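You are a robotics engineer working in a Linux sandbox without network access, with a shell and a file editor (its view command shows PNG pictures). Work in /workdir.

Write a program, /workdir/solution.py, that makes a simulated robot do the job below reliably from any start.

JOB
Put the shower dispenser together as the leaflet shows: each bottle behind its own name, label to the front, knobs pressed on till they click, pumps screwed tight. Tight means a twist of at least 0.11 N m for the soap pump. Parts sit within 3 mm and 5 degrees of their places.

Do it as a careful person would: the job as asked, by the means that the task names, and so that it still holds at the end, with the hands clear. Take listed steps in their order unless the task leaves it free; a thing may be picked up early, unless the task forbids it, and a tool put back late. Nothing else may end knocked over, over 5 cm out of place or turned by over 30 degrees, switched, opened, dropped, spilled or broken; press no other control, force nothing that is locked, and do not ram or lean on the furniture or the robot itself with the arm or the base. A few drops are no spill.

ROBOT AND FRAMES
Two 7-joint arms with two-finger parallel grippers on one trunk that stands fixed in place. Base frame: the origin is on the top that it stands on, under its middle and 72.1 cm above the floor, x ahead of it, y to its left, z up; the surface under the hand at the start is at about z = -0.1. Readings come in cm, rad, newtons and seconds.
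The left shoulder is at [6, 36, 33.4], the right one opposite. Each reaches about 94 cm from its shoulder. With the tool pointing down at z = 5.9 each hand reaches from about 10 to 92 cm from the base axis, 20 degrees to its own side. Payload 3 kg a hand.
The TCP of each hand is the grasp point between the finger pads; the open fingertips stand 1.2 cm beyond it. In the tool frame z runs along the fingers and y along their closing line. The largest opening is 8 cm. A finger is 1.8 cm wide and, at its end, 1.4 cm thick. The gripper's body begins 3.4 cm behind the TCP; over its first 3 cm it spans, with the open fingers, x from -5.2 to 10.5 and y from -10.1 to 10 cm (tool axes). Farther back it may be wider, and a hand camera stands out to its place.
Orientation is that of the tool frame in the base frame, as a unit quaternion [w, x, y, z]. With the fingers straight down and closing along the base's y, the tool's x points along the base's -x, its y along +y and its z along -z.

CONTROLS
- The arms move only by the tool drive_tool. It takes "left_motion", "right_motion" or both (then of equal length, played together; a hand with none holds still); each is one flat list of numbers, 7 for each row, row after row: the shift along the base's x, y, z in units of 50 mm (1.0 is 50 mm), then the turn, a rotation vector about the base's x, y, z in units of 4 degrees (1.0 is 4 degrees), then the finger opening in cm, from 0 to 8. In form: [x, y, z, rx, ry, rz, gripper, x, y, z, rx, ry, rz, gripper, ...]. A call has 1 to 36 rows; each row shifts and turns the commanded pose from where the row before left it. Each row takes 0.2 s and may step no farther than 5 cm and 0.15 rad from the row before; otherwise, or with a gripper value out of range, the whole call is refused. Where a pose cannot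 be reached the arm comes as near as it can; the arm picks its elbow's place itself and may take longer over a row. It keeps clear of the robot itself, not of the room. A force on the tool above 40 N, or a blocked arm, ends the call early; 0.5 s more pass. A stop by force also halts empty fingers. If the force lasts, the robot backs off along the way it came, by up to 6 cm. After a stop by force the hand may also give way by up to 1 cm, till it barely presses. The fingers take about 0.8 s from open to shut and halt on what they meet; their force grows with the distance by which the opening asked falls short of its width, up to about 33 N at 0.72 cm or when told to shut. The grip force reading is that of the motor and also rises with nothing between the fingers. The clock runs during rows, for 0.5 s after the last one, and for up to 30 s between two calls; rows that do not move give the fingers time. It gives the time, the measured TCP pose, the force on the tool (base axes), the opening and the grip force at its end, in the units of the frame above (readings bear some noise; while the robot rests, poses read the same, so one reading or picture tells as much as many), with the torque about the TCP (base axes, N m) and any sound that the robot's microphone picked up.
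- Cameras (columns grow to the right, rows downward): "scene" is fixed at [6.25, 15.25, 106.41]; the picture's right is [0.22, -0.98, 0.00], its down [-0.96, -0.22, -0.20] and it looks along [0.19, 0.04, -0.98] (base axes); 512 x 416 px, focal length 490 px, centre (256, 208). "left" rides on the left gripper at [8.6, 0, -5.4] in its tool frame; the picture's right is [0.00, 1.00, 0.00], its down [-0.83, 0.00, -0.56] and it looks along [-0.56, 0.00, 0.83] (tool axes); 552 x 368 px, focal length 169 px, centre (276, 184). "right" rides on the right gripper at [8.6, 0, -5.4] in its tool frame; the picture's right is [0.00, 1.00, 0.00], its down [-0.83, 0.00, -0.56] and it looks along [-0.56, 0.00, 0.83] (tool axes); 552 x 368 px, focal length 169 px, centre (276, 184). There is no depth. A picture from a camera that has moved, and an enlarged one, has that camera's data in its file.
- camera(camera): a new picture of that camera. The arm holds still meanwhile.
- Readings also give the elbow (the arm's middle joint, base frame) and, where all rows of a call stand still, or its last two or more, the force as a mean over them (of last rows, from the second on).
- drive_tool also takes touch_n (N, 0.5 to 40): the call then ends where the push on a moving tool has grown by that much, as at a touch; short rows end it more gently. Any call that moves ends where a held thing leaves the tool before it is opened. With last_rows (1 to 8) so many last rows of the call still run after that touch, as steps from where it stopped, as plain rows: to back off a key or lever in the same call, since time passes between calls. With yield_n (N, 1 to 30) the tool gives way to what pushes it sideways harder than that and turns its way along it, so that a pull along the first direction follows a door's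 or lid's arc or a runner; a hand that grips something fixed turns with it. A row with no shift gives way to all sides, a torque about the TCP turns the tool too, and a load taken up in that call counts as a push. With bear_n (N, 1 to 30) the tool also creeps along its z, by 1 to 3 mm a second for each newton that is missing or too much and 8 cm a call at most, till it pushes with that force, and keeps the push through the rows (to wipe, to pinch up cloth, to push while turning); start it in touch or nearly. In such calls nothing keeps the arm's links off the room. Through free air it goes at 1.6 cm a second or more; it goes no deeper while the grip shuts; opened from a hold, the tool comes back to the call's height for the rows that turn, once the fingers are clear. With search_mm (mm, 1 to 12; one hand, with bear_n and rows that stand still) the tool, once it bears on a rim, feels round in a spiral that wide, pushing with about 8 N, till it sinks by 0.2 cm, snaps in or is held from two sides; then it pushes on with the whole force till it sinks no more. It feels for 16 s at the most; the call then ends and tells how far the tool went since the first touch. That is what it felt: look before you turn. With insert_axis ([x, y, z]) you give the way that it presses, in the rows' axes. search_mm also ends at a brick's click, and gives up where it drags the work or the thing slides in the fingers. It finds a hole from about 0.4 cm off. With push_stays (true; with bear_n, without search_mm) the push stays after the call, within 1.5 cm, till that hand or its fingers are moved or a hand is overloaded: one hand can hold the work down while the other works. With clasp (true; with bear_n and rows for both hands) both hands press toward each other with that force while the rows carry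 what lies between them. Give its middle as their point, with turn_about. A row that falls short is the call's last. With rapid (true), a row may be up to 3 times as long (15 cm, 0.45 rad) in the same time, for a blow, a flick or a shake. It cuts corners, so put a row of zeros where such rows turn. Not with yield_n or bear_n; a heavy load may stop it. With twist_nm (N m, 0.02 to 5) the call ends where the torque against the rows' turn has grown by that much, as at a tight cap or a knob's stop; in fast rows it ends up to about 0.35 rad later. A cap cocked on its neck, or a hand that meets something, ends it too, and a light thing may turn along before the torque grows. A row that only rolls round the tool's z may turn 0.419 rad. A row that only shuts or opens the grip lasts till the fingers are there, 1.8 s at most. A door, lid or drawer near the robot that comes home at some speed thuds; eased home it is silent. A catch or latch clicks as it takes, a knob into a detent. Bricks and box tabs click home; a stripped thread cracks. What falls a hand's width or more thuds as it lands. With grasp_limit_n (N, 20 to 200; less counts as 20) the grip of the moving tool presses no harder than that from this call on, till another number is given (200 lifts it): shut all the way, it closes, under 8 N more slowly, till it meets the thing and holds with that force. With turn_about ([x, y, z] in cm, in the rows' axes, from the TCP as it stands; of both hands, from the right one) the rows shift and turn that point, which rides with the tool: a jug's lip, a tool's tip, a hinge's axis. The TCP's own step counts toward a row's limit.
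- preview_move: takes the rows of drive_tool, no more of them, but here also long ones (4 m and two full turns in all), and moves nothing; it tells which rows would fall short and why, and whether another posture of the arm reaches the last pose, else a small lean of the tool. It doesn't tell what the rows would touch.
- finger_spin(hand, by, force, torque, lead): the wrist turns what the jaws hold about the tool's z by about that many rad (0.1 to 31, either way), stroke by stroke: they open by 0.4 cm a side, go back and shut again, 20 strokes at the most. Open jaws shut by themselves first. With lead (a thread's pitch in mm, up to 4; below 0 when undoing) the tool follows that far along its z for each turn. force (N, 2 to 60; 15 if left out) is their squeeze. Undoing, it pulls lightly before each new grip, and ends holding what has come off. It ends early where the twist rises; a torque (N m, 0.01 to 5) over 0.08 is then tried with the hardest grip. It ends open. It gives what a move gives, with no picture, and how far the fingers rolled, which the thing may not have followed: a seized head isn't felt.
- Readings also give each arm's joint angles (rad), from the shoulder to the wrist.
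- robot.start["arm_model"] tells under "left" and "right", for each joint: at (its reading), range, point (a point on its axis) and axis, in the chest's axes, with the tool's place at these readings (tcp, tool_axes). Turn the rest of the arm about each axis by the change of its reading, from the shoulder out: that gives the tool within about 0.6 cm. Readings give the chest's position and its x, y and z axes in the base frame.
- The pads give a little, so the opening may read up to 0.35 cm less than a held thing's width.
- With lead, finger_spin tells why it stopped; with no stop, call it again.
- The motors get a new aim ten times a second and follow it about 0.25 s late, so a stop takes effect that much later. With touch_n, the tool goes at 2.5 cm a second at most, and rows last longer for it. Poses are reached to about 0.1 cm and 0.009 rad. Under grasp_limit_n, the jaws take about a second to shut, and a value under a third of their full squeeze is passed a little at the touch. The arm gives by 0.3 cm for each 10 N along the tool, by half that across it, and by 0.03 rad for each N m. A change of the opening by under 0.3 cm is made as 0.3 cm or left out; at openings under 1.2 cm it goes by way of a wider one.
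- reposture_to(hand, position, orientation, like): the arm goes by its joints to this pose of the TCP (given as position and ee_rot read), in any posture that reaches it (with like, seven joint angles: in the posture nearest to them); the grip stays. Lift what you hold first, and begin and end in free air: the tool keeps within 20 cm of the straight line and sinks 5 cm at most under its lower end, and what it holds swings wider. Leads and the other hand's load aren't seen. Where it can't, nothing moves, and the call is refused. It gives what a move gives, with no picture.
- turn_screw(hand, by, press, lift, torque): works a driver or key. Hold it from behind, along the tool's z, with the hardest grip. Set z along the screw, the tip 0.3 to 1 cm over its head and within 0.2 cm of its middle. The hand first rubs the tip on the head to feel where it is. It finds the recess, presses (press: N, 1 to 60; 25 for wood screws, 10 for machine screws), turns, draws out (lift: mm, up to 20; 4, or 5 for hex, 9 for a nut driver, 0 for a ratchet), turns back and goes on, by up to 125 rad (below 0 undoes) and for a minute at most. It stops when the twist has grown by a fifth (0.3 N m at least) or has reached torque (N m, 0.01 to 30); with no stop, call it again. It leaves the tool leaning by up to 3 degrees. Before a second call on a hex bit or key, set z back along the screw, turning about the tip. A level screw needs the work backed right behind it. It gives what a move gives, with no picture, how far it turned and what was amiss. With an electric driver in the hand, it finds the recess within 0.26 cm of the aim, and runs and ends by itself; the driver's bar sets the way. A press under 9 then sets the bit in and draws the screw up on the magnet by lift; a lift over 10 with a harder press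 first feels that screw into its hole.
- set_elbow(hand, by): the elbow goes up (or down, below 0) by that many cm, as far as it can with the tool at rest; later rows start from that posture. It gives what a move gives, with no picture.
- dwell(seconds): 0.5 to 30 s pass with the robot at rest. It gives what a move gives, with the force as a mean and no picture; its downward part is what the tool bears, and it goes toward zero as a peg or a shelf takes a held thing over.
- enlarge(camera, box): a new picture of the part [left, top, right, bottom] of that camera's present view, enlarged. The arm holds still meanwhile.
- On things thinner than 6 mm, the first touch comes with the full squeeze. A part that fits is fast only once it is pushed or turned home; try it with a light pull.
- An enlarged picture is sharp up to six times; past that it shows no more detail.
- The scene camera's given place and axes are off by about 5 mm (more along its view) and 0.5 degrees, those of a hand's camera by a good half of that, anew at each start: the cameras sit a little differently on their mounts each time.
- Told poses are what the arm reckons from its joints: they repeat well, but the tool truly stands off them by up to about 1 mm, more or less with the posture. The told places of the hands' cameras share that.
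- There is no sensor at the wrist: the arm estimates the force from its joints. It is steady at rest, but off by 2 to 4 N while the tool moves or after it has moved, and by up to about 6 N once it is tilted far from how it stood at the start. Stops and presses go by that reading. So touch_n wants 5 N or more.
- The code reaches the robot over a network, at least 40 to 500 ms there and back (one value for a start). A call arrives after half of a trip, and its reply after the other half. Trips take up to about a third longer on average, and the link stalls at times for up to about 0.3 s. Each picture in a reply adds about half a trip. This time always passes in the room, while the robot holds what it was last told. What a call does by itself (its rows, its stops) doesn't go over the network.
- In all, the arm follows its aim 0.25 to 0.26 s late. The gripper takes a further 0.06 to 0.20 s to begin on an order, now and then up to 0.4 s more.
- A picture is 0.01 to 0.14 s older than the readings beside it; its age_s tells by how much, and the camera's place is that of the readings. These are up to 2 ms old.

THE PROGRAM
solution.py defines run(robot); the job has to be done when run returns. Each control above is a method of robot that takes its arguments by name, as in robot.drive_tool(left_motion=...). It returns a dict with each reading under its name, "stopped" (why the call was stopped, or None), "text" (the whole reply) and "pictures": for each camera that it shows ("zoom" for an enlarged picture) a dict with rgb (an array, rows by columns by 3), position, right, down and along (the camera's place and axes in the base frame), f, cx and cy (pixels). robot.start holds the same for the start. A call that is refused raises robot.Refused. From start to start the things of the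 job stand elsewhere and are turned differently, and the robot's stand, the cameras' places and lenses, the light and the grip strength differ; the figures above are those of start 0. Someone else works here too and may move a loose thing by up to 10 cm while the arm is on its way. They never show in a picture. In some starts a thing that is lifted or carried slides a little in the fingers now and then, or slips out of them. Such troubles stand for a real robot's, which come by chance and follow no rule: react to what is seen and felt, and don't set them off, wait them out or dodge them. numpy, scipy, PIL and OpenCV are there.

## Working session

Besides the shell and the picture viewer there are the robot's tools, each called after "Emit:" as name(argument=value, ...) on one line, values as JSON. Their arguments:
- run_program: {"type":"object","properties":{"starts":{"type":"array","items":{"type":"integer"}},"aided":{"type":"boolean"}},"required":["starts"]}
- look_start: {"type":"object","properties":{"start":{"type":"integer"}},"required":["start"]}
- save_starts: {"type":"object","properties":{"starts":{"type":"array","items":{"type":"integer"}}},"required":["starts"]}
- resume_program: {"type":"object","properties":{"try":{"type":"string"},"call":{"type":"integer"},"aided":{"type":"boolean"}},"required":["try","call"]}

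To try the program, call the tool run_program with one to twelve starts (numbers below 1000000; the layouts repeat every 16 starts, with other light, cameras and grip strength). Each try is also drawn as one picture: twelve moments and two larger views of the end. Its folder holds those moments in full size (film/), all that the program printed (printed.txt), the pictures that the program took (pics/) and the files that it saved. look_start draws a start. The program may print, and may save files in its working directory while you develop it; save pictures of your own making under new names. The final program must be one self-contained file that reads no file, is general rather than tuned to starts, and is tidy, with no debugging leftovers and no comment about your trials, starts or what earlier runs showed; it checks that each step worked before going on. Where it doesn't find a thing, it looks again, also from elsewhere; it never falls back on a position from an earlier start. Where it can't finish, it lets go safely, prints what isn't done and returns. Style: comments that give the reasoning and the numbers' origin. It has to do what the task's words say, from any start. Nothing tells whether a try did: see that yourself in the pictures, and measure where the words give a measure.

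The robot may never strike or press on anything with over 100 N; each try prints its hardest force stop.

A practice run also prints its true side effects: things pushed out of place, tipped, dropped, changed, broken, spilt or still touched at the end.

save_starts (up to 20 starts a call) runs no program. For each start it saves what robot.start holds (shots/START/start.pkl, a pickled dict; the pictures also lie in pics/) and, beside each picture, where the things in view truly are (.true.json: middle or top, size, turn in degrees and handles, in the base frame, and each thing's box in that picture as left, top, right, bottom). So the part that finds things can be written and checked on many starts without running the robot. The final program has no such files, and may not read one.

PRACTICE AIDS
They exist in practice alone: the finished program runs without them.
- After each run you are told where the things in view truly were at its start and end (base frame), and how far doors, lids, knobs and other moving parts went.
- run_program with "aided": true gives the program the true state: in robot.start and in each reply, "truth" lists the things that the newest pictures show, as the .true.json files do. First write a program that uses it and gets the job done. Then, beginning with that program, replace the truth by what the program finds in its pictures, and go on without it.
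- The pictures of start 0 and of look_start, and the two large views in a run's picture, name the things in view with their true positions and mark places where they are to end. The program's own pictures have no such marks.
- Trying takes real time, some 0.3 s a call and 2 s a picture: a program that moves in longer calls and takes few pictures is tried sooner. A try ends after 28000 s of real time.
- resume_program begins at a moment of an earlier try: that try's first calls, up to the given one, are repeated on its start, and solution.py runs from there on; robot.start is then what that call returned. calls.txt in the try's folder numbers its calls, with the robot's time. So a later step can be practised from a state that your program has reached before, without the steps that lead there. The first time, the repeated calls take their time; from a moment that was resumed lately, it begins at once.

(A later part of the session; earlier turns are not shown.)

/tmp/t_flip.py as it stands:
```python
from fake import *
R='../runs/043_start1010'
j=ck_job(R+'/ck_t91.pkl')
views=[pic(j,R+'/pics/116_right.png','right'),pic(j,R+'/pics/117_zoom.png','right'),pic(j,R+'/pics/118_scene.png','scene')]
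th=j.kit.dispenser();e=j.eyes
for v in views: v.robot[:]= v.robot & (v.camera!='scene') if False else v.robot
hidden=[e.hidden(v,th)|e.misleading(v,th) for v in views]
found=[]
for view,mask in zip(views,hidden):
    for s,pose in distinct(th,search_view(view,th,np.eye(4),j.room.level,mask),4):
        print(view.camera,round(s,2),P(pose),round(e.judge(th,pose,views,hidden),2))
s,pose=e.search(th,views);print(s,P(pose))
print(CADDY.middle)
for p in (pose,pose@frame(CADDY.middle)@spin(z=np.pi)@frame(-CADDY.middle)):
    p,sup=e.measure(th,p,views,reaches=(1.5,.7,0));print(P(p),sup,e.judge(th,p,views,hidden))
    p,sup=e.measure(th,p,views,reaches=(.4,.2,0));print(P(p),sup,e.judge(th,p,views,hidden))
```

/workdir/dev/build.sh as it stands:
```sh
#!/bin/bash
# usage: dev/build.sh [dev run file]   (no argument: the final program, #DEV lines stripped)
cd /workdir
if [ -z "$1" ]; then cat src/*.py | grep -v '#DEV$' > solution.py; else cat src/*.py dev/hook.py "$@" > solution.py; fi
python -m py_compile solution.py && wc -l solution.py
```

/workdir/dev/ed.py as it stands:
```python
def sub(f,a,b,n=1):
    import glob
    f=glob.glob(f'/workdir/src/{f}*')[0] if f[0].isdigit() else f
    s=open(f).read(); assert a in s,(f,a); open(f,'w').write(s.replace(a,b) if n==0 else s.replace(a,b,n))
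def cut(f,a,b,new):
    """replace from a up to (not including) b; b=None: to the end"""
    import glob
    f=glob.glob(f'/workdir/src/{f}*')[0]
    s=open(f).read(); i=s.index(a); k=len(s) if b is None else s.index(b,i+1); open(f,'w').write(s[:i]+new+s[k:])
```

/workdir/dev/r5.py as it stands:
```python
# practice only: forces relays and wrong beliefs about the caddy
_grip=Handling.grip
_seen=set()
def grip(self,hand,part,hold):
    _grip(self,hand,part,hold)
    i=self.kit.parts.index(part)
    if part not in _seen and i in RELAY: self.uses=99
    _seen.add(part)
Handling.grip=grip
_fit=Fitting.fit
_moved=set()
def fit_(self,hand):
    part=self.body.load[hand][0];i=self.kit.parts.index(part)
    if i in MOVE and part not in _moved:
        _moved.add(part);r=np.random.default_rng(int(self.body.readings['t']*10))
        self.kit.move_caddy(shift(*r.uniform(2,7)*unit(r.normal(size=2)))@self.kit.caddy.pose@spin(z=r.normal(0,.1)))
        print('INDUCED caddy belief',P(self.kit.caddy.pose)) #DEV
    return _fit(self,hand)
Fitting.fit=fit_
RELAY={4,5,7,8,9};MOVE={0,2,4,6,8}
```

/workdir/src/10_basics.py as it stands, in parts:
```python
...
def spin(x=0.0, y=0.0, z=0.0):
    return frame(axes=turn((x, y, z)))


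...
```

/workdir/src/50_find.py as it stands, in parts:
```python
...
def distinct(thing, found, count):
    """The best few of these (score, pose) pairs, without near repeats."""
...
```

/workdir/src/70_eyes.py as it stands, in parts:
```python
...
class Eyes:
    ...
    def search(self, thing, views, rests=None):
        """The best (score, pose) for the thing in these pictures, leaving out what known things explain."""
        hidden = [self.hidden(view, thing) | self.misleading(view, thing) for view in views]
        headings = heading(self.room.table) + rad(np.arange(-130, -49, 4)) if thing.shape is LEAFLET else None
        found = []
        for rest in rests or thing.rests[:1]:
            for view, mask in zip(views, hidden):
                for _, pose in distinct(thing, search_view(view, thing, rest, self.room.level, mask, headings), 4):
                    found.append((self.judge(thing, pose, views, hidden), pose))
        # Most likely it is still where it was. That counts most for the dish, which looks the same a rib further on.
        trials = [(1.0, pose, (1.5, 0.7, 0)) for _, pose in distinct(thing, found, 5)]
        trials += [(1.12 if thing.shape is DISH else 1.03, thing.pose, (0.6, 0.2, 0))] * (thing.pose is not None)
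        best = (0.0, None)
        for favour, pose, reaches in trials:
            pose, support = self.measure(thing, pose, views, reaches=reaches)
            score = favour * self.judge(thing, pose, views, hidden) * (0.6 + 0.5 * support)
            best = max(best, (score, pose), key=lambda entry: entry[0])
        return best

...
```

View /tmp/m.png

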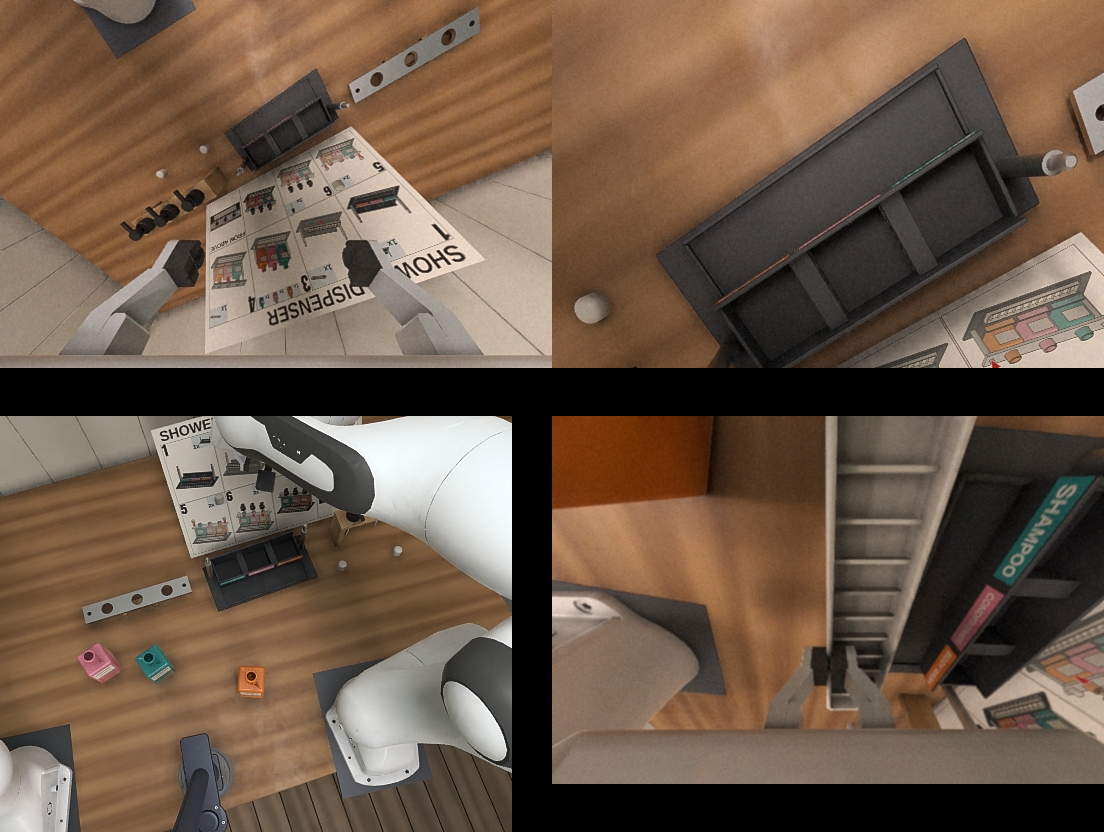

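```bash
cd /workdir/dev && sed -i 's/^for v in views: v.robot.*/for v in views: v.robot[:]=False\nj.kit.dish.pose=None/' /tmp/t_flip.py && PYTHONPATH=$PYTHONPATH:. python /tmp/t_flip.py; sed -n 1,160p ../src/30_edges.py
```

```text
right 0.7 [40.26 -19.83 0.02 yaw 95.1 tilt 0.0] 0.66
right 0.72 [40.26 -19.83 0.02 yaw 95.1 tilt 0.0] 0.66
scene 0.66 [39.66 -20.43 0.02 yaw 95.1 tilt 0.0] 0.59
scene 0.35 [4.21 -66.11 0.02 yaw -135.8 tilt 0.0] 0.34
scene 0.33 [4.81 -58.89 0.02 yaw -40.8 tilt 0.0] 0.24
scene 0.33 [7.81 -60.70 0.02 yaw 129.1 tilt 0.0] 0.33
0.5454162069709494 [40.51 -19.82 0.02 yaw 98.6 tilt 0.0]
[0.    0.    5.975]
[40.51 -19.81 0.02 yaw 98.6 tilt 0.0] 0.5167782712018799 0.6328262325146782
[40.51 -19.81 0.02 yaw 98.7 tilt 0.0] 0.5168620704077755 0.6327502403852514
[40.55 -19.82 0.03 yaw -81.3 tilt 0.0] 0.7332244839249428 0.7142870835317358
[40.55 -19.82 0.04 yaw -81.3 tilt 0.0] 0.7325910966249225 0.7161164774538363
# ---------------------------------------------------------------------------
# Pictures, and fitting shapes to their edges
# ---------------------------------------------------------------------------

# The hand camera's given place in the tool frame (columns: right, down, along).
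MOUNT = frame((8.62, 0.02, -5.355), Rotation.from_matrix(
    [[-0.0016, -0.8268, -0.5625], [1.0, -0.0016, -0.0005], [-0.0005, -0.5625, 0.8268]]).as_matrix())


class View:
    """A picture with its camera. mount_error is that camera's live calibration (6 numbers)."""

    def __init__(self, picture, camera, mount_error, opening=None):
        self.rgb = np.ascontiguousarray(picture["rgb"][..., :3], np.uint8)
        self.f = picture["f"]
        self.centre = np.array([picture["cx"], picture["cy"]]) - 0.5      # as array indices
        self.size = np.array(self.rgb.shape[1::-1])
        axes = np.array([picture["right"], picture["down"], picture["along"]], float).T
        self.told = frame(picture["position"], Rotation.from_matrix(axes).as_matrix())
        self.camera, self.mount_error, self.opening = camera, mount_error, opening
        self.tool = self.told @ inverse(MOUNT)
        self._smooth = {}

    @property
    def pose(self):
        return self.told @ nudge(self.mount_error)

    def pixels(self, in_camera):
        return in_camera[..., :2] / np.maximum(in_camera[..., 2:], 0.1) * self.f + self.centre

    def project(self, points):
        return self.pixels(apply(inverse(self.pose), points))

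    def contains(self, pixels, margin=2):
        return np.all((pixels >= margin) & (pixels <= self.size - 1 - margin), -1)

    def rays(self, pixels):
        flat = (np.asarray(pixels, float) - self.centre) / self.f
        return np.concatenate([flat, np.ones_like(flat[..., :1])], -1) @ self.pose[:3, :3].T

    def on_level(self, pixels, z):
        """Where the sight lines of these pixels meet a level plane."""
        rays, eye = self.rays(pixels), self.pose[:3, 3]
        return eye + rays * (z - eye[2]) / np.minimum(rays[..., 2:], -1e-3)

    def smooth(self, blur):
        """Log colours, so that an edge is as strong in shade as in light."""
        if blur not in self._smooth:
            self._smooth[blur] = cv2.GaussianBlur(np.log(self.rgb + np.float32(40)), (0, 0), blur)
        return self._smooth[blur]

    def fingers(self):
        half = shift(y=self.opening / 2)
        return [(FINGER, self.tool @ half), (FINGER, self.tool @ spin(z=np.pi) @ half)]

    def shows(self, points, screens=(), own_hand=True):
        """Which points are in the picture and behind none of the (shape, pose) screens."""
        shown = self.contains(self.project(points)) & (apply(inverse(self.pose), points)[:, 2] > 1)
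        if self.opening is not None:
            screens = [*screens, (PALM, self.tool), *(self.fingers() if own_hand else [])]
        for shape, pose in screens:
            back = inverse(pose)
            shown[shown] = ~shape.hides(apply(back, self.pose[:3, 3]), apply(back, points[shown]), -0.06)
        return shown


def sample(image, pixels):
    grid = np.asarray(pixels, np.float32)
    flat = grid.reshape(-1, grid.shape[-2], 2)
    values = cv2.remap(image, flat, None, cv2.INTER_LINEAR, borderMode=cv2.BORDER_REPLICATE)
    return values.reshape(grid.shape[:-1] + image.shape[2:])


class Sighting:
    """One shape in one picture. locate(x) gives its pose in the camera for the unknowns x."""

    STEPS = 9           # samples to each side of an expected edge
    FAINT = 0.035       # log colour change per sample at which an edge counts half

    def __init__(self, view, shape, locate, screens=(), weight=1.0):
        self.view, self.shape, self.locate, self.screens, self.weight = view, shape, locate, screens, weight

    def search(self, x, reach):
        """Collect the strongest colour edges within reach (cm) across each expected edge."""
        view, shape, pose = self.view, self.shape, self.locate(x)
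        shown = shape.edges_from(inverse(pose)[:3, 3])
        shown = shown[view.shows(apply(view.pose @ pose, shape.points[shown]), self.screens, shape is not FINGER)]
        self.shown, self.points = shown, shape.points[shown]
        if not len(shown):
            return
        seen = apply(pose, self.points)
        self.start = view.pixels(seen)
        run = view.pixels(apply(pose, self.points + 0.01 * shape.tangents[shown])) - self.start
        self.px_per_cm = view.f / np.median(seen[:, 2])
        # An edge seen end on tells little.
        self.worth = shape.weights[shown] * np.minimum(1, np.linalg.norm(run, axis=1) / (0.01 * self.px_per_cm))
        along = unit(run)
        self.across = along[:, ::-1] * (1, -1)
        self.step = float(np.clip(np.round(reach * self.px_per_cm / self.STEPS), 1, 12))
        offsets = np.arange(-self.STEPS - 2, self.STEPS + 3) * self.step
        line = self.start[:, None] + offsets[:, None] * self.across[:, None]
        image = view.smooth(0.3 + 0.5 * self.step)
        colours = np.mean([sample(image, line + k * self.step * along[:, None]) for k in (-2, -0.7, 0.7, 2)], 0)
        change = np.linalg.norm(colours[:, 2:] - colours[:, :-2], axis=2) / 2
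        change *= view.contains(line[:, 1:-1], 1)
        before, here, after = change[:, :-2], change[:, 1:-1], change[:, 2:]
        peaks = np.where((here > before) & (here >= after), here, 0)
        places = offsets[2:-2] + self.step * (before - after) / np.minimum(2 * (before + after - 2 * here), -1e-9)
        best = np.argsort(-peaks, 1)[:, :4]
        peaks = np.take_along_axis(peaks, best, 1)
        self.found = np.where(peaks > 0, np.take_along_axis(places, best, 1), 0)
        # Faint edges count less, and so do those beside a much stronger one.
        self.strength = peaks ** 2 / (peaks ** 2 + self.FAINT ** 2) * peaks / (peaks[:, :1] + 1e-9)

    def moved(self, x):
        return np.sum((self.view.pixels(apply(self.locate(x), self.points)) - self.start) * self.across, 1)

    def pull(self, now, width):
        """For each point: how far off its likely edge is (px), and how sure that match is."""
        gaps = self.found - now[:, None]
        match = self.strength * np.exp(-0.5 * (gaps / width) ** 2)
        total = match.sum(1)
        return (match * gaps).sum(1) / (total + 1e-9), total / (total + 0.15)

    def support(self, x):
        """The share of the expected edges that the picture really has."""
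        self.search(x, 0)
        if len(self.points) < 8:
            return 0.0
        sure = self.pull(self.moved(x), max(1.0, 0.025 * self.px_per_cm))[1]
        return float(np.average(sure, weights=self.worth))


def fit(sightings, spread, reaches=(0.8, 0.3, 0.0), x=None):
    """Unknowns (prior: 0 +- spread) that lay the shapes on the edges, searched coarse to fine."""
    spread = np.asarray(spread, float)
    x = np.zeros(len(spread)) if x is None else x.copy()
    free = np.flatnonzero(spread > 0)
    for reach in reaches:
        linear = []
        for s in sightings:
            s.search(x, reach)
            if len(s.points):
                slopes = [s.moved(x + 1e-4 * (np.arange(len(x)) == k)) / 1e-4 for k in free]
                linear.append((s, np.array(slopes).T))
        change = np.zeros(len(free))
        for width in (5, 4, 3, 2.5, 2, 1.5, 1.5) if reach else (3, 2, 1.5, 1.2, 1.2):
            normal = np.diag(spread[free] ** -2.0)
            slope = -normal @ (x[free] + change)
            for s, jacobian in linear:
                gap, sure = s.pull(jacobian @ change, width * s.step)
                # Neighbouring points err together, so each is trusted to two samples only.
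                weight = s.weight * s.worth * sure / (2.0 * s.step) ** 2
                normal = normal + jacobian.T @ (jacobian * weight[:, None])
                slope = slope + jacobian.T @ (weight * gap)
            change += np.linalg.solve(normal, slope)
        x[free] += change
    return x
```

```bash
cd /workdir/dev && python - <<'EOF'
from ed import *
sub('70','''        # Most likely it is still where it was. That counts most for the dish, which looks the same a rib further on.
        trials = [(1.0, pose, (1.5, 0.7, 0)) for _, pose in distinct(thing, found, 5)]
''','''        poses = [pose for _, pose in distinct(thing, found, 5)]
        if thing.name == "caddy":
            poses += [pose @ spin(z=np.pi) for pose in poses[:2]]      # only its edges tell front from back
        trials = [(1.0, pose, (1.5, 0.7, 0)) for pose in poses]
        # Most likely it is still where it was. That counts most for the dish, which looks the same a rib further on.
''')
EOF
PYTHONPATH=$PYTHONPATH:. python /tmp/t_flip.py | sed -n 7p; grep -h -A3 "INDUCED" ../runs/043_start100*/log.txt | cut -c1-150 | head -80
```

```text
0.6902135125100156 [40.55 -19.82 0.03 yaw -81.3 tilt 0.0]
INDUCED caddy belief [36.17 -21.14 -0.70 yaw -102.6 tilt 0.0]
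   legs 2 drift [-0.01  0.    0.01  0.   -0.01 -0.01  0.  ] [ 0.01  0.6   0.19  2.14  0.12  0.35 -1.22]
   station [62.25 15.80 -0.70 yaw 107.4 tilt 0.0]
   grip [0.04 0.01 0.02] [ 1.52  2.06 -0.25] 0.71
--
INDUCED caddy belief [32.25 -12.22 -0.74 yaw -94.8 tilt 0.0]
conditioner bottle: stopped in row 7 (left hand): the force on the tool changed by as much as was asked; the commanded pose now lies on the row's line
TROUBLE at call 230
checkpoint t230 call 230
--
INDUCED caddy belief [34.72 -11.33 -0.78 yaw -99.6 tilt 0.0]
   legs 2 drift [-0.04 -0.    0.04  0.   -0.02 -0.    0.01] [ 0.99  0.34  0.01  2.15  0.02  0.65 -0.76]
   caddy [0.04 -0.06 0.00 yaw 0.0 tilt 0.0] 0.26 [-0.06 1.31 -0.01 yaw 3.1 tilt 0.0] 0.38
locking bar: the caddy is not where it was
--
INDUCED caddy belief [29.81 -15.33 -0.69 yaw -93.5 tilt 0.0]
   legs 2 drift [-0.05 -0.    0.05  0.   -0.05 -0.    0.04] [ 1.19  0.55 -0.01  1.86 -0.01  0.59 -3.06]
   caddy [0.03 -0.17 0.00 yaw -0.0 tilt 0.0] 0.31 [0.11 -0.31 0.01 yaw -3.0 tilt 0.0] 0.38
second knob: the caddy is not where it was
--
INDUCED caddy belief [34.26 -18.31 -0.68 yaw -96.0 tilt 0.0]
   legs 2 drift [ 0.   -0.   -0.    0.01 -0.   -0.01  0.  ] [ 0.46 -0.51  0.05  2.79  0.04  0.86 -2.57]
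   caddy [0.04 0.15 -0.01 yaw 0.0 tilt 0.0] 0.3 [-1.01 1.12 -0.01 yaw 0.2 tilt 0.0] 0.41
second pump: the caddy is not where it was
--
INDUCED caddy belief [29.81 -16.94 -0.75 yaw -80.1 tilt 0.0]
   legs 2 drift [ 0.01  0.   -0.01 -0.    0.01  0.   -0.  ] [ 0.49  0.98  0.32  1.37 -0.03  1.2   0.56]
   station [52.14 8.24 -0.75 yaw -170.1 tilt 0.0]
   grip [-0.    0.03  0.  ] [-0.04 -0.04  0.04] 0.81
--
INDUCED caddy belief [32.40 -16.40 -0.68 yaw -75.4 tilt 0.0]
conditioner bottle: stopped in row 7 (right hand): the force on the tool changed by as much as was asked; the commanded pose now lies on the row's lin
TROUBLE at call 241
checkpoint t241 call 241
--
INDUCED caddy belief [31.18 -15.84 -0.78 yaw -77.3 tilt 0.0]
   legs 2 drift [-0.05  0.    0.05 -0.   -0.03  0.    0.02] [ 1.08  0.37  0.    2.1   0.    0.67 -0.27]
   caddy [0.16 -0.10 -0.00 yaw -0.0 tilt 0.0] 0.25 [0.42 -0.38 0.03 yaw -1.8 tilt 0.0] 0.3
locking bar: the caddy is not where it was
--
INDUCED caddy belief [34.97 -21.19 -0.88 yaw -82.2 tilt 0.0]
   legs 2 drift [-0.01  0.    0.01 -0.   -0.01  0.    0.  ] [1.12 0.85 0.   1.29 0.01 0.98 1.78]
   caddy [0.13 -0.09 0.00 yaw -0.0 tilt 0.0] 0.28 [0.20 -1.09 -0.01 yaw 3.1 tilt 0.0] 0.3
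second knob: the caddy is not where it was
--
INDUCED caddy belief [31.13 -21.58 -0.72 yaw -82.8 tilt 0.0]
   legs 2 drift [-0.02  0.    0.02  0.    0.01 -0.   -0.01] [ 0.5  -0.47  0.01  2.7  -0.02  1.19 -0.06]
   caddy [-0.01 0.26 -0.02 yaw 0.0 tilt 0.0] 0.21 [-0.34 1.48 0.00 yaw 3.4 tilt 0.0] 0.39
second pump: the caddy is not where it was
--
INDUCED caddy belief [38.45 29.92 -0.74 yaw -57.5 tilt 0.0]
   legs 2 drift [-0.04 -0.    0.05  0.   -0.05 -0.01  0.03] [ 1.15  0.81 -0.    1.59 -0.    0.75 -0.99]
   caddy [-0.20 0.01 0.00 yaw -0.0 tilt 0.0] 0.34 [-0.71 -0.07 -0.00 yaw -2.6 tilt 0.0] 0.37
drip dish: the caddy is not where it was
--
INDUCED caddy belief [35.87 21.57 -0.73 yaw -61.7 tilt 0.0]
   legs 2 drift [-0.    0.    0.01 -0.   -0.   -0.    0.01] [ 0.4  -0.26  0.    2.9   0.01  0.5  -0.69]
   caddy [0.16 0.06 0.01 yaw 0.0 tilt 0.0] 0.3 [0.93 1.21 -0.00 yaw 7.2 tilt 0.0] 0.33
conditioner bottle: the caddy is not where it was
--
INDUCED caddy belief [37.13 27.34 -0.78 yaw -62.7 tilt 0.0]
   legs 2 drift [-0.01 -0.    0.02  0.   -0.01 -0.    0.01] [ 1.09  0.76  0.    1.44  0.    0.95 -0.96]
   caddy [0.09 -0.20 0.01 yaw 0.0 tilt 0.0] 0.28 [0.47 -0.65 0.00 yaw 7.5 tilt 0.0] 0.34
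locking bar: the caddy is not where it was
--
INDUCED caddy belief [38.89 20.25 -0.71 yaw -77.2 tilt 0.0]
   legs 3 drift [-0.05 -0.01  0.06 -0.01 -0.05  0.01  0.02] [ 1.38  0.8  -0.24  1.45 -0.35  0.82 -1.59]
   caddy [0.01 -0.06 -0.01 yaw 0.0 tilt 0.0] 0.34 [0.11 0.12 -0.02 yaw 4.9 tilt 0.0] 0.36
second knob: the caddy is not where it was
--
INDUCED caddy belief [32.05 21.81 -0.69 yaw -59.3 tilt 0.0]
   legs 2 drift [-0.01  0.    0.01 -0.    0.01  0.   -0.  ] [ 0.54 -0.45 -0.    2.74  0.    0.85  1.09]
   caddy [-0.30 0.16 0.02 yaw 0.0 tilt 0.0] 0.27 [-0.34 0.51 -0.01 yaw 2.0 tilt 0.0] 0.28
second pump: the caddy is not where it was
```

```bash
cd /workdir && sed -i 's/^RELAY=.*/RELAY={0,1,3,6,9};MOVE={0,1,3,5,7,9}/' dev/r5.py && dev/build.sh dev/r5.py && wc -l solution.py
```

```text
2967 solution.py
2967 solution.py
```

Emit:
run_program(starts=[1010,1012,1014,1015,1016,1022], aided=true)

```text
start 1010: the program ran to its end; ended at 1520 s after 911 calls; force stops 0; side effects: none; picture: runs/044_start1010/film.png
truly, at the start (base frame, cm): dispenser caddy middle [40.7, -19.9, 6.0], turned -82.0 degrees; drip dish middle [29.3, -40.5, 0.7], turned -75.0 degrees; shampoo bottle middle [23.4, 5.8, 5.9], turned -66.0 degrees; conditioner bottle middle [26.1, 17.1, 5.9], turned -66.0 degrees; body wash bottle middle [15.9, -12.8, 5.9], turned -105.0 degrees; locking bar middle [39.6, 8.2, 1.3], turned -84.0 degrees; lock knob middle [38.3, -38.4, 1.0], turned -95.0 degrees; lock knob middle [39.3, -51.8, 1.0], turned -117.0 degrees; soap pump middle [44.9, -41.6, 7.2], turned -84.0 degrees; soap pump middle [45.7, -48.5, 7.2], turned -84.0 degrees; soap pump middle [46.4, -55.5, 7.2], turned -84.0 degrees; leaflet middle [59.2, -25.0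, 13.2], turned -84.0 degrees
truly, at the end (base frame, cm): dispenser caddy middle [40.7, -19.9, 6.0], turned -82.0 degrees; drip dish middle [37.9, -20.2, 1.5], turned -81.0 degrees; shampoo bottle middle [41.9, -12.8, 6.7], turned -83.0 degrees; conditioner bottle middle [42.9, -19.6, 6.7], turned -83.0 degrees; body wash bottle middle [43.9, -26.3, 6.7], turned -83.0 degrees; locking bar middle [42.9, -19.5, 10.2], turned -81.0 degrees; lock knob middle [44.5, -30.2, 11.6], turned -142.0 degrees; lock knob middle [41.3, -8.9, 11.6], turned -84.0 degrees; soap pump middle [40.9, -13.0, 8.7], turned -82.0 degrees; soap pump middle [41.9, -19.7, 8.7], turned -82.0 degrees; soap pump middle [42.9, -26.4, 8.7], turned -82.0 degrees; leaflet middle [59.2, -25.0, 13.2], turned -84.0 degrees
drip dish: stopped in row 5 (right hand): the force on the tool changed by as much as was asked; the commanded pose now lies on th
drip dish: the drip dish has slid in the fingers, so its way is planned anew
shampoo bottle: the caddy is not where it was
body wash bottle: the caddy is not where it was
first knob: the caddy is not where it was
first pump: the caddy is not where it was
third pump: the caddy is not where it was
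The dispenser is put together.

start 1012: the program ran to its end; ended at 1931 s after 1018 calls; force stops 0; side effects: none; picture: runs/044_start1012/film.png
truly, at the start (base frame, cm): dispenser caddy middle [39.7, -20.9, 5.6], turned -63.0 degrees; drip dish middle [21.3, -45.5, 0.3], turned -73.0 degrees; shampoo bottle middle [31.1, 10.2, 5.5], turned -77.0 degrees; conditioner bottle middle [19.7, 11.1, 5.5], turned -118.0 degrees; body wash bottle middle [22.7, -3.3, 5.5], turned -79.0 degrees; locking bar middle [44.3, 10.0, 0.9], turned -96.0 degrees; lock knob middle [23.1, -30.2, 0.6], turned -125.0 degrees; lock knob middle [29.9, -47.1, 0.6], turned -107.0 degrees; soap pump middle [39.5, -40.5, 6.8], turned -95.0 degrees; soap pump middle [38.8, -47.5, 6.8], turned -95.0 degrees; soap pump middle [38.2, -54.5, 6.8], turned -95.0 degrees; leaflet middle [63.5, -32.3, 12.8], turned -95.0 degrees
truly, at the end (base frame, cm): dispenser caddy middle [39.7, -20.9, 5.6], turned -63.0 degrees; drip dish middle [37.2, -22.1, 1.1], turned -63.0 degrees; shampoo bottle middle [38.7, -13.8, 6.3], turned -63.0 degrees; conditioner bottle middle [41.8, -19.9, 6.3], turned -63.0 degrees; body wash bottle middle [44.7, -25.9, 6.3], turned -63.0 degrees; locking bar middle [41.8, -19.9, 9.8], turned -64.0 degrees; lock knob middle [17.6, -35.5, 0.6], turned -128.0 degrees; lock knob middle [46.6, -29.5, 11.2], turned -140.0 degrees; soap pump middle [39.5, -40.5, 6.8], turned -95.0 degrees; soap pump middle [38.8, -47.5, 6.8], turned -95.0 degrees; soap pump middle [38.2, -54.5, 6.8], turned -95.0 degrees; leaflet middle [63.5, -32.3, 12.8], turned -95.0 degrees
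drip dish: stopped in row 5 (left hand): the force on the tool changed by as much as was asked; the commanded pose now lies on the
drip dish: the drip dish has slid in the fingers, so its way is planned anew
drip dish: the drip dish has slid in the fingers, so its way is planned anew
shampoo bottle: stopped (left hand): the arm was blocked (forearm on something outside); the commanded pose is now the measured on
shampoo bottle: the caddy is not where it was
body wash bottle: stopped in row 7 (left hand): the force on the tool changed by as much as was asked; the commanded pose now lies
first knob: the caddy is not where it was
second knob: the second knob is not where it was
second knob: the second knob is out of reach
second knob: the second knob is out of reach
second knob: the second knob is out of reach
second knob: no hand can get at the second knob
second knob: the second knob is out of reach
second knob: the second knob is out of reach
second knob: the second knob is out of reach
second knob: no hand can get at the second knob
second knob: the second knob is out of reach
second knob: the second knob is out of reach
second knob: the second knob is out of reach
second knob: no hand can get at the second knob
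second knob: the second knob is out of reach
second knob: the second knob is out of reach
second knob: the second knob is out of reach
second knob: no hand can get at the second knob
second knob: the second knob is out of reach
second knob: the second knob is out of reach
second knob: the second knob is out of reach
Not done: second knob, first pump, second pump, third pump

start 1014: the program ran to its end; ended at 1863 s after 876 calls; force stops 0; side effects: none; picture: runs/044_start1014/film.png
truly, at the start (base frame, cm): dispenser caddy middle [36.9, -14.2, 5.3], turned -105.0 degrees; drip dish middle [24.1, -42.4, 0.0], turned -68.0 degrees; shampoo bottle middle [17.1, 12.4, 5.2], turned -72.0 degrees; conditioner bottle middle [31.4, 14.9, 5.2], turned -136.0 degrees; body wash bottle middle [19.5, 1.8, 5.2], turned -119.0 degrees; locking bar middle [39.6, 14.7, 0.6], turned -90.0 degrees; lock knob middle [34.0, -33.8, 0.3], turned -70.0 degrees; lock knob middle [33.2, -40.7, 0.3], turned -122.0 degrees; soap pump middle [39.9, -35.3, 6.5], turned -90.0 degrees; soap pump middle [39.9, -42.3, 6.5], turned -90.0 degrees; soap pump middle [40.0, -49.3, 6.5], turned -90.0 degrees; leaflet middle [60.9, -15.6, 12.5], turned -81.0 degrees
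truly, at the end (base frame, cm): dispenser caddy middle [36.9, -14.3, 5.3], turned -105.0 degrees; drip dish middle [34.2, -13.6, 0.8], turned -105.0 degrees; shampoo bottle middle [40.8, -8.2, 6.0], turned -106.0 degrees; conditioner bottle middle [39.1, -14.8, 6.0], turned -106.0 degrees; body wash bottle middle [37.3, -21.4, 6.0], turned -106.0 degrees; locking bar middle [39.0, -14.9, 9.5], turned -104.0 degrees; lock knob middle [41.8, -4.4, 10.9], turned -149.0 degrees; lock knob middle [36.3, -25.3, 10.9], turned -138.0 degrees; soap pump middle [38.1, -14.5, 8.0], turned -106.0 degrees; soap pump middle [36.4, -21.1, 8.0], turned -105.0 degrees; soap pump middle [39.8, -8.0, 8.0], turned -105.0 degrees; leaflet middle [60.9, -15.6, 12.5], turned -81.0 degrees
drip dish: stopped in row 6 (left hand): the force on the tool changed by as much as was asked; the commanded pose now lies on the
drip dish: the drip dish has slid in the fingers, so its way is planned anew
drip dish: the dish did not go down into its place
drip dish: the drip dish is not where it was
shampoo bottle: the caddy is not where it was
body wash bottle: stopped in row 7 (left hand): the force on the tool changed by as much as was asked; the commanded pose now lies
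first knob: the caddy is not where it was
first pump: the caddy is not where it was
third pump: the caddy is not where it was
The dispenser is put together.

start 1015: the program ran to its end; ended at 1549 s after 840 calls; force stops 0; side effects: none; picture: runs/044_start1015/film.png
truly, at the start (base frame, cm): dispenser caddy middle [33.5, -24.8, 5.7], turned -98.0 degrees; drip dish middle [17.9, -46.3, 0.5], turned -94.0 degrees; shampoo bottle middle [18.1, 6.4, 5.7], turned -72.0 degrees; conditioner bottle middle [14.1, 15.3, 5.7], turned -76.0 degrees; body wash bottle middle [13.9, -10.7, 5.7], turned -60.0 degrees; locking bar middle [36.3, 6.3, 1.0], turned -92.0 degrees; lock knob middle [28.1, -43.2, 0.7], turned -92.0 degrees; lock knob middle [24.5, -52.4, 0.7], turned -115.0 degrees; soap pump middle [34.6, -43.7, 7.0], turned -92.0 degrees; soap pump middle [34.4, -50.7, 7.0], turned -92.0 degrees; soap pump middle [34.2, -57.7, 7.0], turned -92.0 degrees; leaflet middle [58.3, -19.9, 13.0], turned -97.0 degrees
truly, at the end (base frame, cm): dispenser caddy middle [33.5, -24.8, 5.7], turned -98.0 degrees; drip dish middle [30.7, -24.4, 1.3], turned -98.0 degrees; shampoo bottle middle [36.6, -18.3, 6.5], turned -99.0 degrees; conditioner bottle middle [35.7, -25.1, 6.5], turned -99.0 degrees; body wash bottle middle [34.8, -31.8, 6.5], turned -99.0 degrees; locking bar middle [35.7, -25.1, 10.0], turned -98.0 degrees; lock knob middle [34.2, -35.8, 11.4], turned -79.0 degrees; lock knob middle [37.2, -14.4, 11.4], turned -67.0 degrees; soap pump middle [35.6, -18.2, 8.5], turned -98.0 degrees; soap pump middle [34.7, -24.9, 8.5], turned -98.0 degrees; soap pump middle [33.8, -31.7, 8.5], turned -97.0 degrees; leaflet middle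 [58.3, -19.9, 13.0], turned -97.0 degrees
drip dish: stopped in row 5 (left hand): the force on the tool changed by as much as was asked; the commanded pose now lies on the
drip dish: the drip dish has slid in the fingers, so its way is planned anew
shampoo bottle: the caddy is not where it was
body wash bottle: stopped in row 3 (left hand): the force on the tool changed by as much as was asked; the commanded pose now lies
first knob: the caddy is not where it was
first pump: the caddy is not where it was
third pump: the caddy is not where it was
The dispenser is put together.

start 1016: the program ran to its end; ended at 1608 s after 822 calls; force stops 0; side effects: none; picture: runs/044_start1016/film.png
truly, at the start (base frame, cm): dispenser caddy middle [40.2, -17.0, 5.4], turned -62.0 degrees; drip dish middle [25.0, -39.6, 0.2], turned -99.0 degrees; shampoo bottle middle [14.1, 10.0, 5.4], turned -45.0 degrees; conditioner bottle middle [28.1, 12.0, 5.4], turned -112.0 degrees; body wash bottle middle [20.8, -5.3, 5.4], turned -48.0 degrees; locking bar middle [37.4, 12.0, 0.7], turned -86.0 degrees; lock knob middle [33.9, -34.9, 0.4], turned -89.0 degrees; lock knob middle [32.4, -46.9, 0.4], turned -60.0 degrees; soap pump middle [40.9, -37.9, 6.7], turned -86.0 degrees; soap pump middle [41.4, -44.9, 6.7], turned -86.0 degrees; soap pump middle [41.8, -51.9, 6.7], turned -86.0 degrees; leaflet middle [61.7, -17.3, 12.7], turned -86.0 degrees
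truly, at the end (base frame, cm): dispenser caddy middle [40.2, -17.0, 5.4], turned -62.0 degrees; drip dish middle [37.8, -18.3, 1.0], turned -62.0 degrees; shampoo bottle middle [39.0, -9.9, 6.2], turned -64.0 degrees; conditioner bottle middle [42.2, -15.9, 6.2], turned -64.0 degrees; body wash bottle middle [45.4, -21.9, 6.2], turned -63.0 degrees; locking bar middle [42.2, -16.0, 9.7], turned -62.0 degrees; lock knob middle [37.2, -6.4, 11.1], turned -88.0 degrees; lock knob middle [47.3, -25.4, 11.1], turned -123.0 degrees; soap pump middle [38.2, -10.3, 8.2], turned -63.0 degrees; soap pump middle [44.5, -22.4, 8.2], turned -62.0 degrees; soap pump middle [41.3, -16.3, 8.2], turned -64.0 degrees; leaflet middle [61.7, -17.3, 12.7], turned -86.0 degrees
drip dish: the caddy is not where it was
drip dish: the drip dish slipped out of the fingers
shampoo bottle: stopped in row 6 (right hand): the force on the tool changed by as much as was asked; the commanded pose now lies 
body wash bottle: stopped in row 6 (left hand): the force on the tool changed by as much as was asked; the commanded pose now lies
first knob: the caddy is not where it was
first pump: the caddy is not where it was
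first pump: the first pump has slid in the fingers, so its way is planned anew
third pump: the caddy is not where it was
The dispenser is put together.

start 1022: the program ran to its end; ended at 1710 s after 1076 calls; force stops 1, the hardest at 40 N; side effects: none; picture: runs/044_start1022/film.png
truly, at the start (base frame, cm): dispenser caddy middle [30.4, -16.5, 5.8], turned -78.0 degrees; drip dish middle [24.1, -45.7, 0.6], turned -69.0 degrees; shampoo bottle middle [12.2, 6.1, 5.8], turned -87.0 degrees; conditioner bottle middle [24.3, 13.7, 5.8], turned -66.0 degrees; body wash bottle middle [13.9, -4.0, 5.8], turned -85.0 degrees; locking bar middle [37.1, 14.1, 1.1], turned -80.0 degrees; lock knob middle [30.3, -32.2, 0.8], turned -77.0 degrees; lock knob middle [34.7, -49.1, 0.8], turned -88.0 degrees; soap pump middle [41.5, -36.6, 7.1], turned -85.0 degrees; soap pump middle [42.2, -43.6, 7.1], turned -85.0 degrees; soap pump middle [42.8, -50.6, 7.1], turned -85.0 degrees; leaflet middle [60.3, -3.1, 13.1], turned -90.0 degrees
truly, at the end (base frame, cm): dispenser caddy middle [30.4, -16.5, 5.8], turned -78.0 degrees; drip dish middle [27.6, -17.2, 1.4], turned 102.0 degrees; shampoo bottle middle [31.2, -9.5, 6.6], turned -78.0 degrees; conditioner bottle middle [32.6, -16.1, 6.6], turned -78.0 degrees; body wash bottle middle [60.1, 56.7, 2.4], turned -74.0 degrees; locking bar middle [37.1, 14.1, 1.1], turned -80.0 degrees; lock knob middle [30.3, -32.2, 0.8], turned -77.0 degrees; lock knob middle [34.7, -49.1, 0.8], turned -88.0 degrees; soap pump middle [41.5, -36.6, 7.1], turned -85.0 degrees; soap pump middle [42.2, -43.6, 7.1], turned -85.0 degrees; soap pump middle [42.8, -50.6, 7.1], turned -85.0 degrees; leaflet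 middle [60.3, -3.1, 13.1], turned -90.0 degrees
drip dish: the caddy is not where it was
drip dish: the drip dish has slid in the fingers, so its way is planned anew
shampoo bottle: the shampoo bottle slipped out of the fingers
shampoo bottle: something is under the shampoo bottle
shampoo bottle: the shampoo bottle slipped out of the fingers
shampoo bottle: the caddy is not where it was
body wash bottle: the body wash bottle slipped out of the fingers
body wash bottle: the body wash bottle slipped out of the fingers
body wash bottle: the body wash bottle is nowhere to be seen
body wash bottle: something is under the body wash bottle
body wash bottle: the body wash bottle has slid in the fingers, so its way is planned anew
body wash bottle: something is under the body wash bottle
body wash bottle: the body wash bottle has slid in the fingers, so its way is planned anew
body wash bottle: the left hand fell short of its goal
body wash bottle: something is under the body wash bottle
body wash bottle: the body wash bottle has slid in the fingers, so its way is planned anew
body wash bottle: something is under the body wash bottle
body wash bottle: the body wash bottle has slid in the fingers, so its way is planned anew
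body wash bottle: stopped in row 2 (left hand): the force on the tool passed its limit at 40 N (the readings are from after the st
body wash bottle: the body wash bottle slipped out of the fingers
body wash bottle: the body wash bottle slipped out of the fingers
body wash bottle: no hand can get at the body wash bottle
body wash bottle: no hand can get at the body wash bottle
body wash bottle: no hand can get at the body wash bottle
body wash bottle: no hand can get at the body wash bottle
Not done: body wash bottle, locking bar, first knob, second knob, first pump, second pump, third pump
```

```bash
cd /workdir; grep -n "checkpoint 6" runs/044_start1012/log.txt; awk '/checkpoint 6 /{f=1} f' runs/044_start1012/log.txt | grep -v "trial\|checkpoint\|TROUBLE" | cut -c1-170 | head -70
```

```text
210:checkpoint 6 call 486
take second knob left 0.41 [0.00 0.00 1.50 yaw 40.0 tilt 180.0] [ 1.32  0.88 -0.    1.61 -0.    0.66 -1.1 ]
   legs 3 drift [-0.58  0.18  0.7  -0.05 -0.8   0.17  0.43]
find second knob 0.0 None
   confirm [23.19 -30.12 -0.33 yaw 1.5 tilt 0.0] 0.09
second knob: the second knob is not where it was
seek second knob 0.8 [17.54 -35.57 -0.32 yaw -0.4 tilt 0.0]
examined second knob 0.72 [17.61 -35.52 -0.44 yaw -0.4 tilt 0.8]
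take second knob right 7.54 [0.49 0.10 1.65 yaw -168.0 tilt 128.4] [ 0.1   0.36  0.01  2.89 -0.09  0.79  0.02]
   preview right hand would fall short: row 4, 5, 6, 7, 8, 9, 10, 11, 12 (row 4: the arm would meet the robot's body; short by 1.2 cm and 0.0 rad; another posture of the 
take second knob right 7.96 [0.40 0.29 1.65 yaw -144.0 tilt 128.4] [-0.01  0.37  0.24  2.9  -0.51  0.83  0.17]
   preview right hand would fall short: row 4, 5, 6, 7, 8, 9, 10, 11, 12, 13 (row 4: the arm would meet the robot's body; short by 3.5 cm and 0.07 rad; another posture of
take second knob right 7.56 [0.50 0.05 1.65 yaw -174.0 tilt 128.4] [ 0.06  0.36  0.    2.89 -0.03  0.79  0.  ]
   preview right hand would fall short: row 4, 5, 6, 7, 8, 9, 10, 11, 12 (row 4: the arm would meet the robot's body; short by 1.1 cm and 0.0 rad; another posture of the 
take second knob right 8.12 [0.37 0.33 1.65 yaw -138.0 tilt 128.4] [ 0.01  0.37  0.26  2.91 -0.58  0.84  0.19]
   preview right hand would fall short: row 3, 4 (row 3: the arm would meet the robot's body; short by 2.5 cm and 0.052 rad; another posture of the arm reaches the last p
take second knob right 9.13 [0.00 0.00 1.50 yaw -0.0 tilt 154.2] [-0.66  0.75  0.82  2.81  2.07 -0.53  1.27]
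   preview right hand would fall short: row 11, 12 (row 11: the arm would meet the robot's body; short by 1.3 cm and 0.035 rad; another posture of the arm reaches the las
take second knob right 9.21 [0.50 -0.00 1.65 yaw -0.0 tilt 154.2] [ 0.66  0.73 -0.79  2.79 -2.11 -0.54 -1.17]
   preview right hand would fall short: row 12 (row 12: the arm would meet the robot's body; short by 1.4 cm and 0.035 rad; another posture of the arm reaches the last po
take second knob right 9.2 [0.50 0.05 1.65 yaw 6.0 tilt 154.2] [-0.58  0.73  0.79  2.79  2.11 -0.54  1.18]
   preview right hand would fall short: row 8, 9, 10, 11, 12, 13, 14, 15, 16, 17 (row 8: the arm would meet the robot's body; short by 1.6 cm and 0.122 rad; another postu
take second knob right 9.31 [0.50 -0.05 1.65 yaw -6.0 tilt 154.2] [ 0.58  0.72 -0.77  2.79 -2.1  -0.54 -1.13]
   preview right hand would fall short: row 7, 8, 9, 10, 11, 12, 13, 14, 15, 16, 17 (row 7: the arm would meet the robot's body; short by 0.6 cm and 0.035 rad; another po
take second knob right 7.54 [0.49 0.10 1.65 yaw -168.0 tilt 128.4] [ 0.1   0.36  0.01  2.89 -0.09  0.79  0.02]
   preview right hand would fall short: row 4, 5, 6, 7, 8, 9, 10, 11, 12 (row 4: the arm would meet the robot's body; short by 1.2 cm and 0.0 rad; another posture of the 
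take second knob right 7.96 [0.40 0.29 1.65 yaw -144.0 tilt 128.4] [-0.01  0.37  0.24  2.9  -0.51  0.83  0.17]
   preview right hand would fall short: row 4, 5, 6, 7, 8, 9, 10, 11, 12, 13 (row 4: the arm would meet the robot's body; short by 3.4 cm and 0.07 rad; another posture of
take second knob right 7.56 [0.50 0.05 1.65 yaw -174.0 tilt 128.4] [ 0.06  0.36  0.    2.89 -0.03  0.79  0.  ]
   preview right hand would fall short: row 4, 5, 6, 7, 8, 9, 10, 11, 12 (row 4: the arm would meet the robot's body; short by 1.2 cm and 0.0 rad; another posture of the 
second knob: the second knob is out of reach
take second knob right 7.52 [0.49 0.10 1.65 yaw -168.0 tilt 128.4] [ 0.09  0.36  0.02  2.89 -0.1   0.79  0.02]
   preview right hand would fall short: row 4, 5, 6, 7, 8, 9, 10, 11, 12 (row 4: the arm would meet the robot's body; short by 1.2 cm and 0.0 rad; another posture of the 
take second knob right 7.96 [0.40 0.29 1.65 yaw -144.0 tilt 128.4] [-0.01  0.37  0.24  2.9  -0.51  0.83  0.17]
   preview right hand would fall short: row 4, 6, 7, 8, 9, 10, 11, 12 (row 4: the arm would meet the robot's body; short by 3.9 cm and 0.035 rad; another posture of the a
take second knob right 7.56 [0.50 0.05 1.65 yaw -174.0 tilt 128.4] [ 0.06  0.36  0.    2.89 -0.03  0.79  0.  ]
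   preview right hand would fall short: row 4, 5, 6, 7, 8, 9, 10, 11, 12 (row 4: the arm would meet the robot's body; short by 1.1 cm and 0.0 rad; another posture of the 
take second knob right 8.1 [0.37 0.33 1.65 yaw -138.0 tilt 128.4] [ 0.11  0.37  0.18  2.91 -0.53  0.82  0.15]
   preview right hand would fall short: row 4, 5, 6, 7, 8, 9, 10, 11, 12, 13 (row 4: the arm would meet the robot's body; short by 5.0 cm and 0.07 rad; another posture of
take second knob right 9.01 [0.43 0.25 1.65 yaw 30.0 tilt 154.2] [ 0.79  0.66 -0.65  2.73 -2.48 -0.38 -1.03]
   preview right hand would fall short: row 11, 12 (row 11: the arm would meet the robot's body; short by 0.7 cm and 0.035 rad; another posture of the arm reaches the las
take second knob right 9.12 [0.00 0.00 1.50 yaw -0.0 tilt 154.2] [-0.66  0.75  0.82  2.81  2.07 -0.53  1.27]
take second knob right 9.4 [0.46 -0.20 1.65 yaw -24.0 tilt 154.2] [ 0.35  0.69 -0.71  2.82 -2.04 -0.53 -1.06]
   preview right hand would fall short: row 6, 7, 8 (row 6: the arm would meet the robot's body; short by 4.3 cm and 0.122 rad; another posture of the arm reaches the las
take second knob right 9.2 [0.50 0.05 1.65 yaw 6.0 tilt 154.2] [-0.58  0.73  0.79  2.79  2.11 -0.54  1.18]
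   preview right hand would fall short: row 12 (row 12: the arm would meet the robot's body; short by 1.1 cm and 0.122 rad; another posture of the arm reaches the last po
take second knob right 7.52 [0.49 0.10 1.65 yaw -168.0 tilt 128.4] [ 0.09  0.36  0.02  2.89 -0.1   0.79  0.02]
   preview right hand would fall short: row 4, 5, 6, 7, 8, 9, 10, 11, 12 (row 4: the arm would meet the robot's body; short by 1.2 cm and 0.0 rad; another posture of the 
take second knob right 7.96 [0.40 0.29 1.65 yaw -144.0 tilt 128.4] [-0.01  0.37  0.24  2.9  -0.51  0.83  0.17]
   preview right hand would fall short: row 4 (row 4: the arm would meet the robot's body; short by 4.0 cm and 0.087 rad; another posture of the arm reaches the last pose
take second knob right 7.56 [0.50 0.05 1.65 yaw -174.0 tilt 128.4] [ 0.06  0.36  0.    2.89 -0.03  0.79  0.  ]
   preview right hand would fall short: row 4, 5, 6, 7, 8, 9, 10, 11, 12 (row 4: the arm would meet the robot's body; short by 1.1 cm and 0.0 rad; another posture of the 
second knob: the second knob is out of reach
take second knob right 7.52 [0.49 0.10 1.65 yaw -168.0 tilt 128.4] [ 0.09  0.36  0.02  2.89 -0.1   0.79  0.02]
   preview right hand would fall short: row 4, 5, 6, 7, 8, 9, 10, 11, 12 (row 4: the arm would meet the robot's body; short by 1.2 cm and 0.0 rad; another posture of the 
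take second knob right 9.1 [0.46 -0.20 1.65 yaw -24.0 tilt 154.2] [ 0.18  0.63 -0.56  2.78 -2.22 -0.45 -0.87]
   preview right hand would fall short: row 7, 8, 9, 10, 11, 12, 13, 14, 15, 16, 17 (row 7: the arm would meet the robot's body; short by 0.3 cm and 0.017 rad; another po
take second knob right 7.96 [0.40 0.29 1.65 yaw -144.0 tilt 128.4] [-0.01  0.37  0.24  2.9  -0.51  0.83  0.17]
   preview right hand would fall short: row 4, 6, 7, 8, 9, 10, 11, 12 (row 4: the arm would meet the robot's body; short by 3.8 cm and 0.035 rad; another posture of the a
take second knob right 7.56 [0.50 0.05 1.65 yaw -174.0 tilt 128.4] [ 0.06  0.36  0.    2.89 -0.03  0.79  0.  ]
   preview right hand would fall short: row 4, 5, 6, 7, 8, 9, 10, 11, 12 (row 4: the arm would meet the robot's body; short by 1.1 cm and 0.0 rad; another posture of the 
take second knob right 9.28 [0.43 0.25 1.65 yaw 30.0 tilt 154.2] [ 0.95  0.73 -0.83  2.78 -2.2  -0.46 -1.33]
   preview right hand would fall short: row 10, 11, 12, 30 (row 10: the arm would meet the robot's body; short by 1.7 cm and 0.07 rad; another posture of the arm reaches 
take second knob right 8.1 [0.37 0.33 1.65 yaw -138.0 tilt 128.4] [ 0.    0.38  0.27  2.9  -0.59  0.84  0.19]
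   preview right hand would fall short: row 4, 5, 6, 7, 8, 9, 10, 11, 12, 13 (row 4: the arm would meet the robot's body; short by 4.2 cm and 0.087 rad; another posture o
take second knob right 9.2 [0.50 0.05 1.65 yaw 6.0 tilt 154.2] [-0.58  0.73  0.79  2.79  2.11 -0.53  1.17]
take second knob right 9.4 [0.48 -0.15 1.65 yaw -18.0 tilt 154.2] [ 0.43  0.7  -0.73  2.81 -2.07 -0.54 -1.08]
   preview right hand would fall short: row 7, 8, 20 (row 7: the arm would meet the robot's body; short by 2.0 cm and 0.052 rad; another posture of the arm reaches the la
take second knob right 7.52 [0.49 0.10 1.65 yaw -168.0 tilt 128.4] [ 0.09  0.36  0.02  2.89 -0.1   0.79  0.02]
   preview right hand would fall short: row 4, 5, 6, 7, 8, 9, 10, 11, 12 (row 4: the arm would meet the robot's body; short by 1.1 cm and 0.0 rad; another posture of the 
take second knob right 9.1 [0.46 -0.20 1.65 yaw -24.0 tilt 154.2] [ 0.18  0.63 -0.56  2.78 -2.22 -0.45 -0.87]
```

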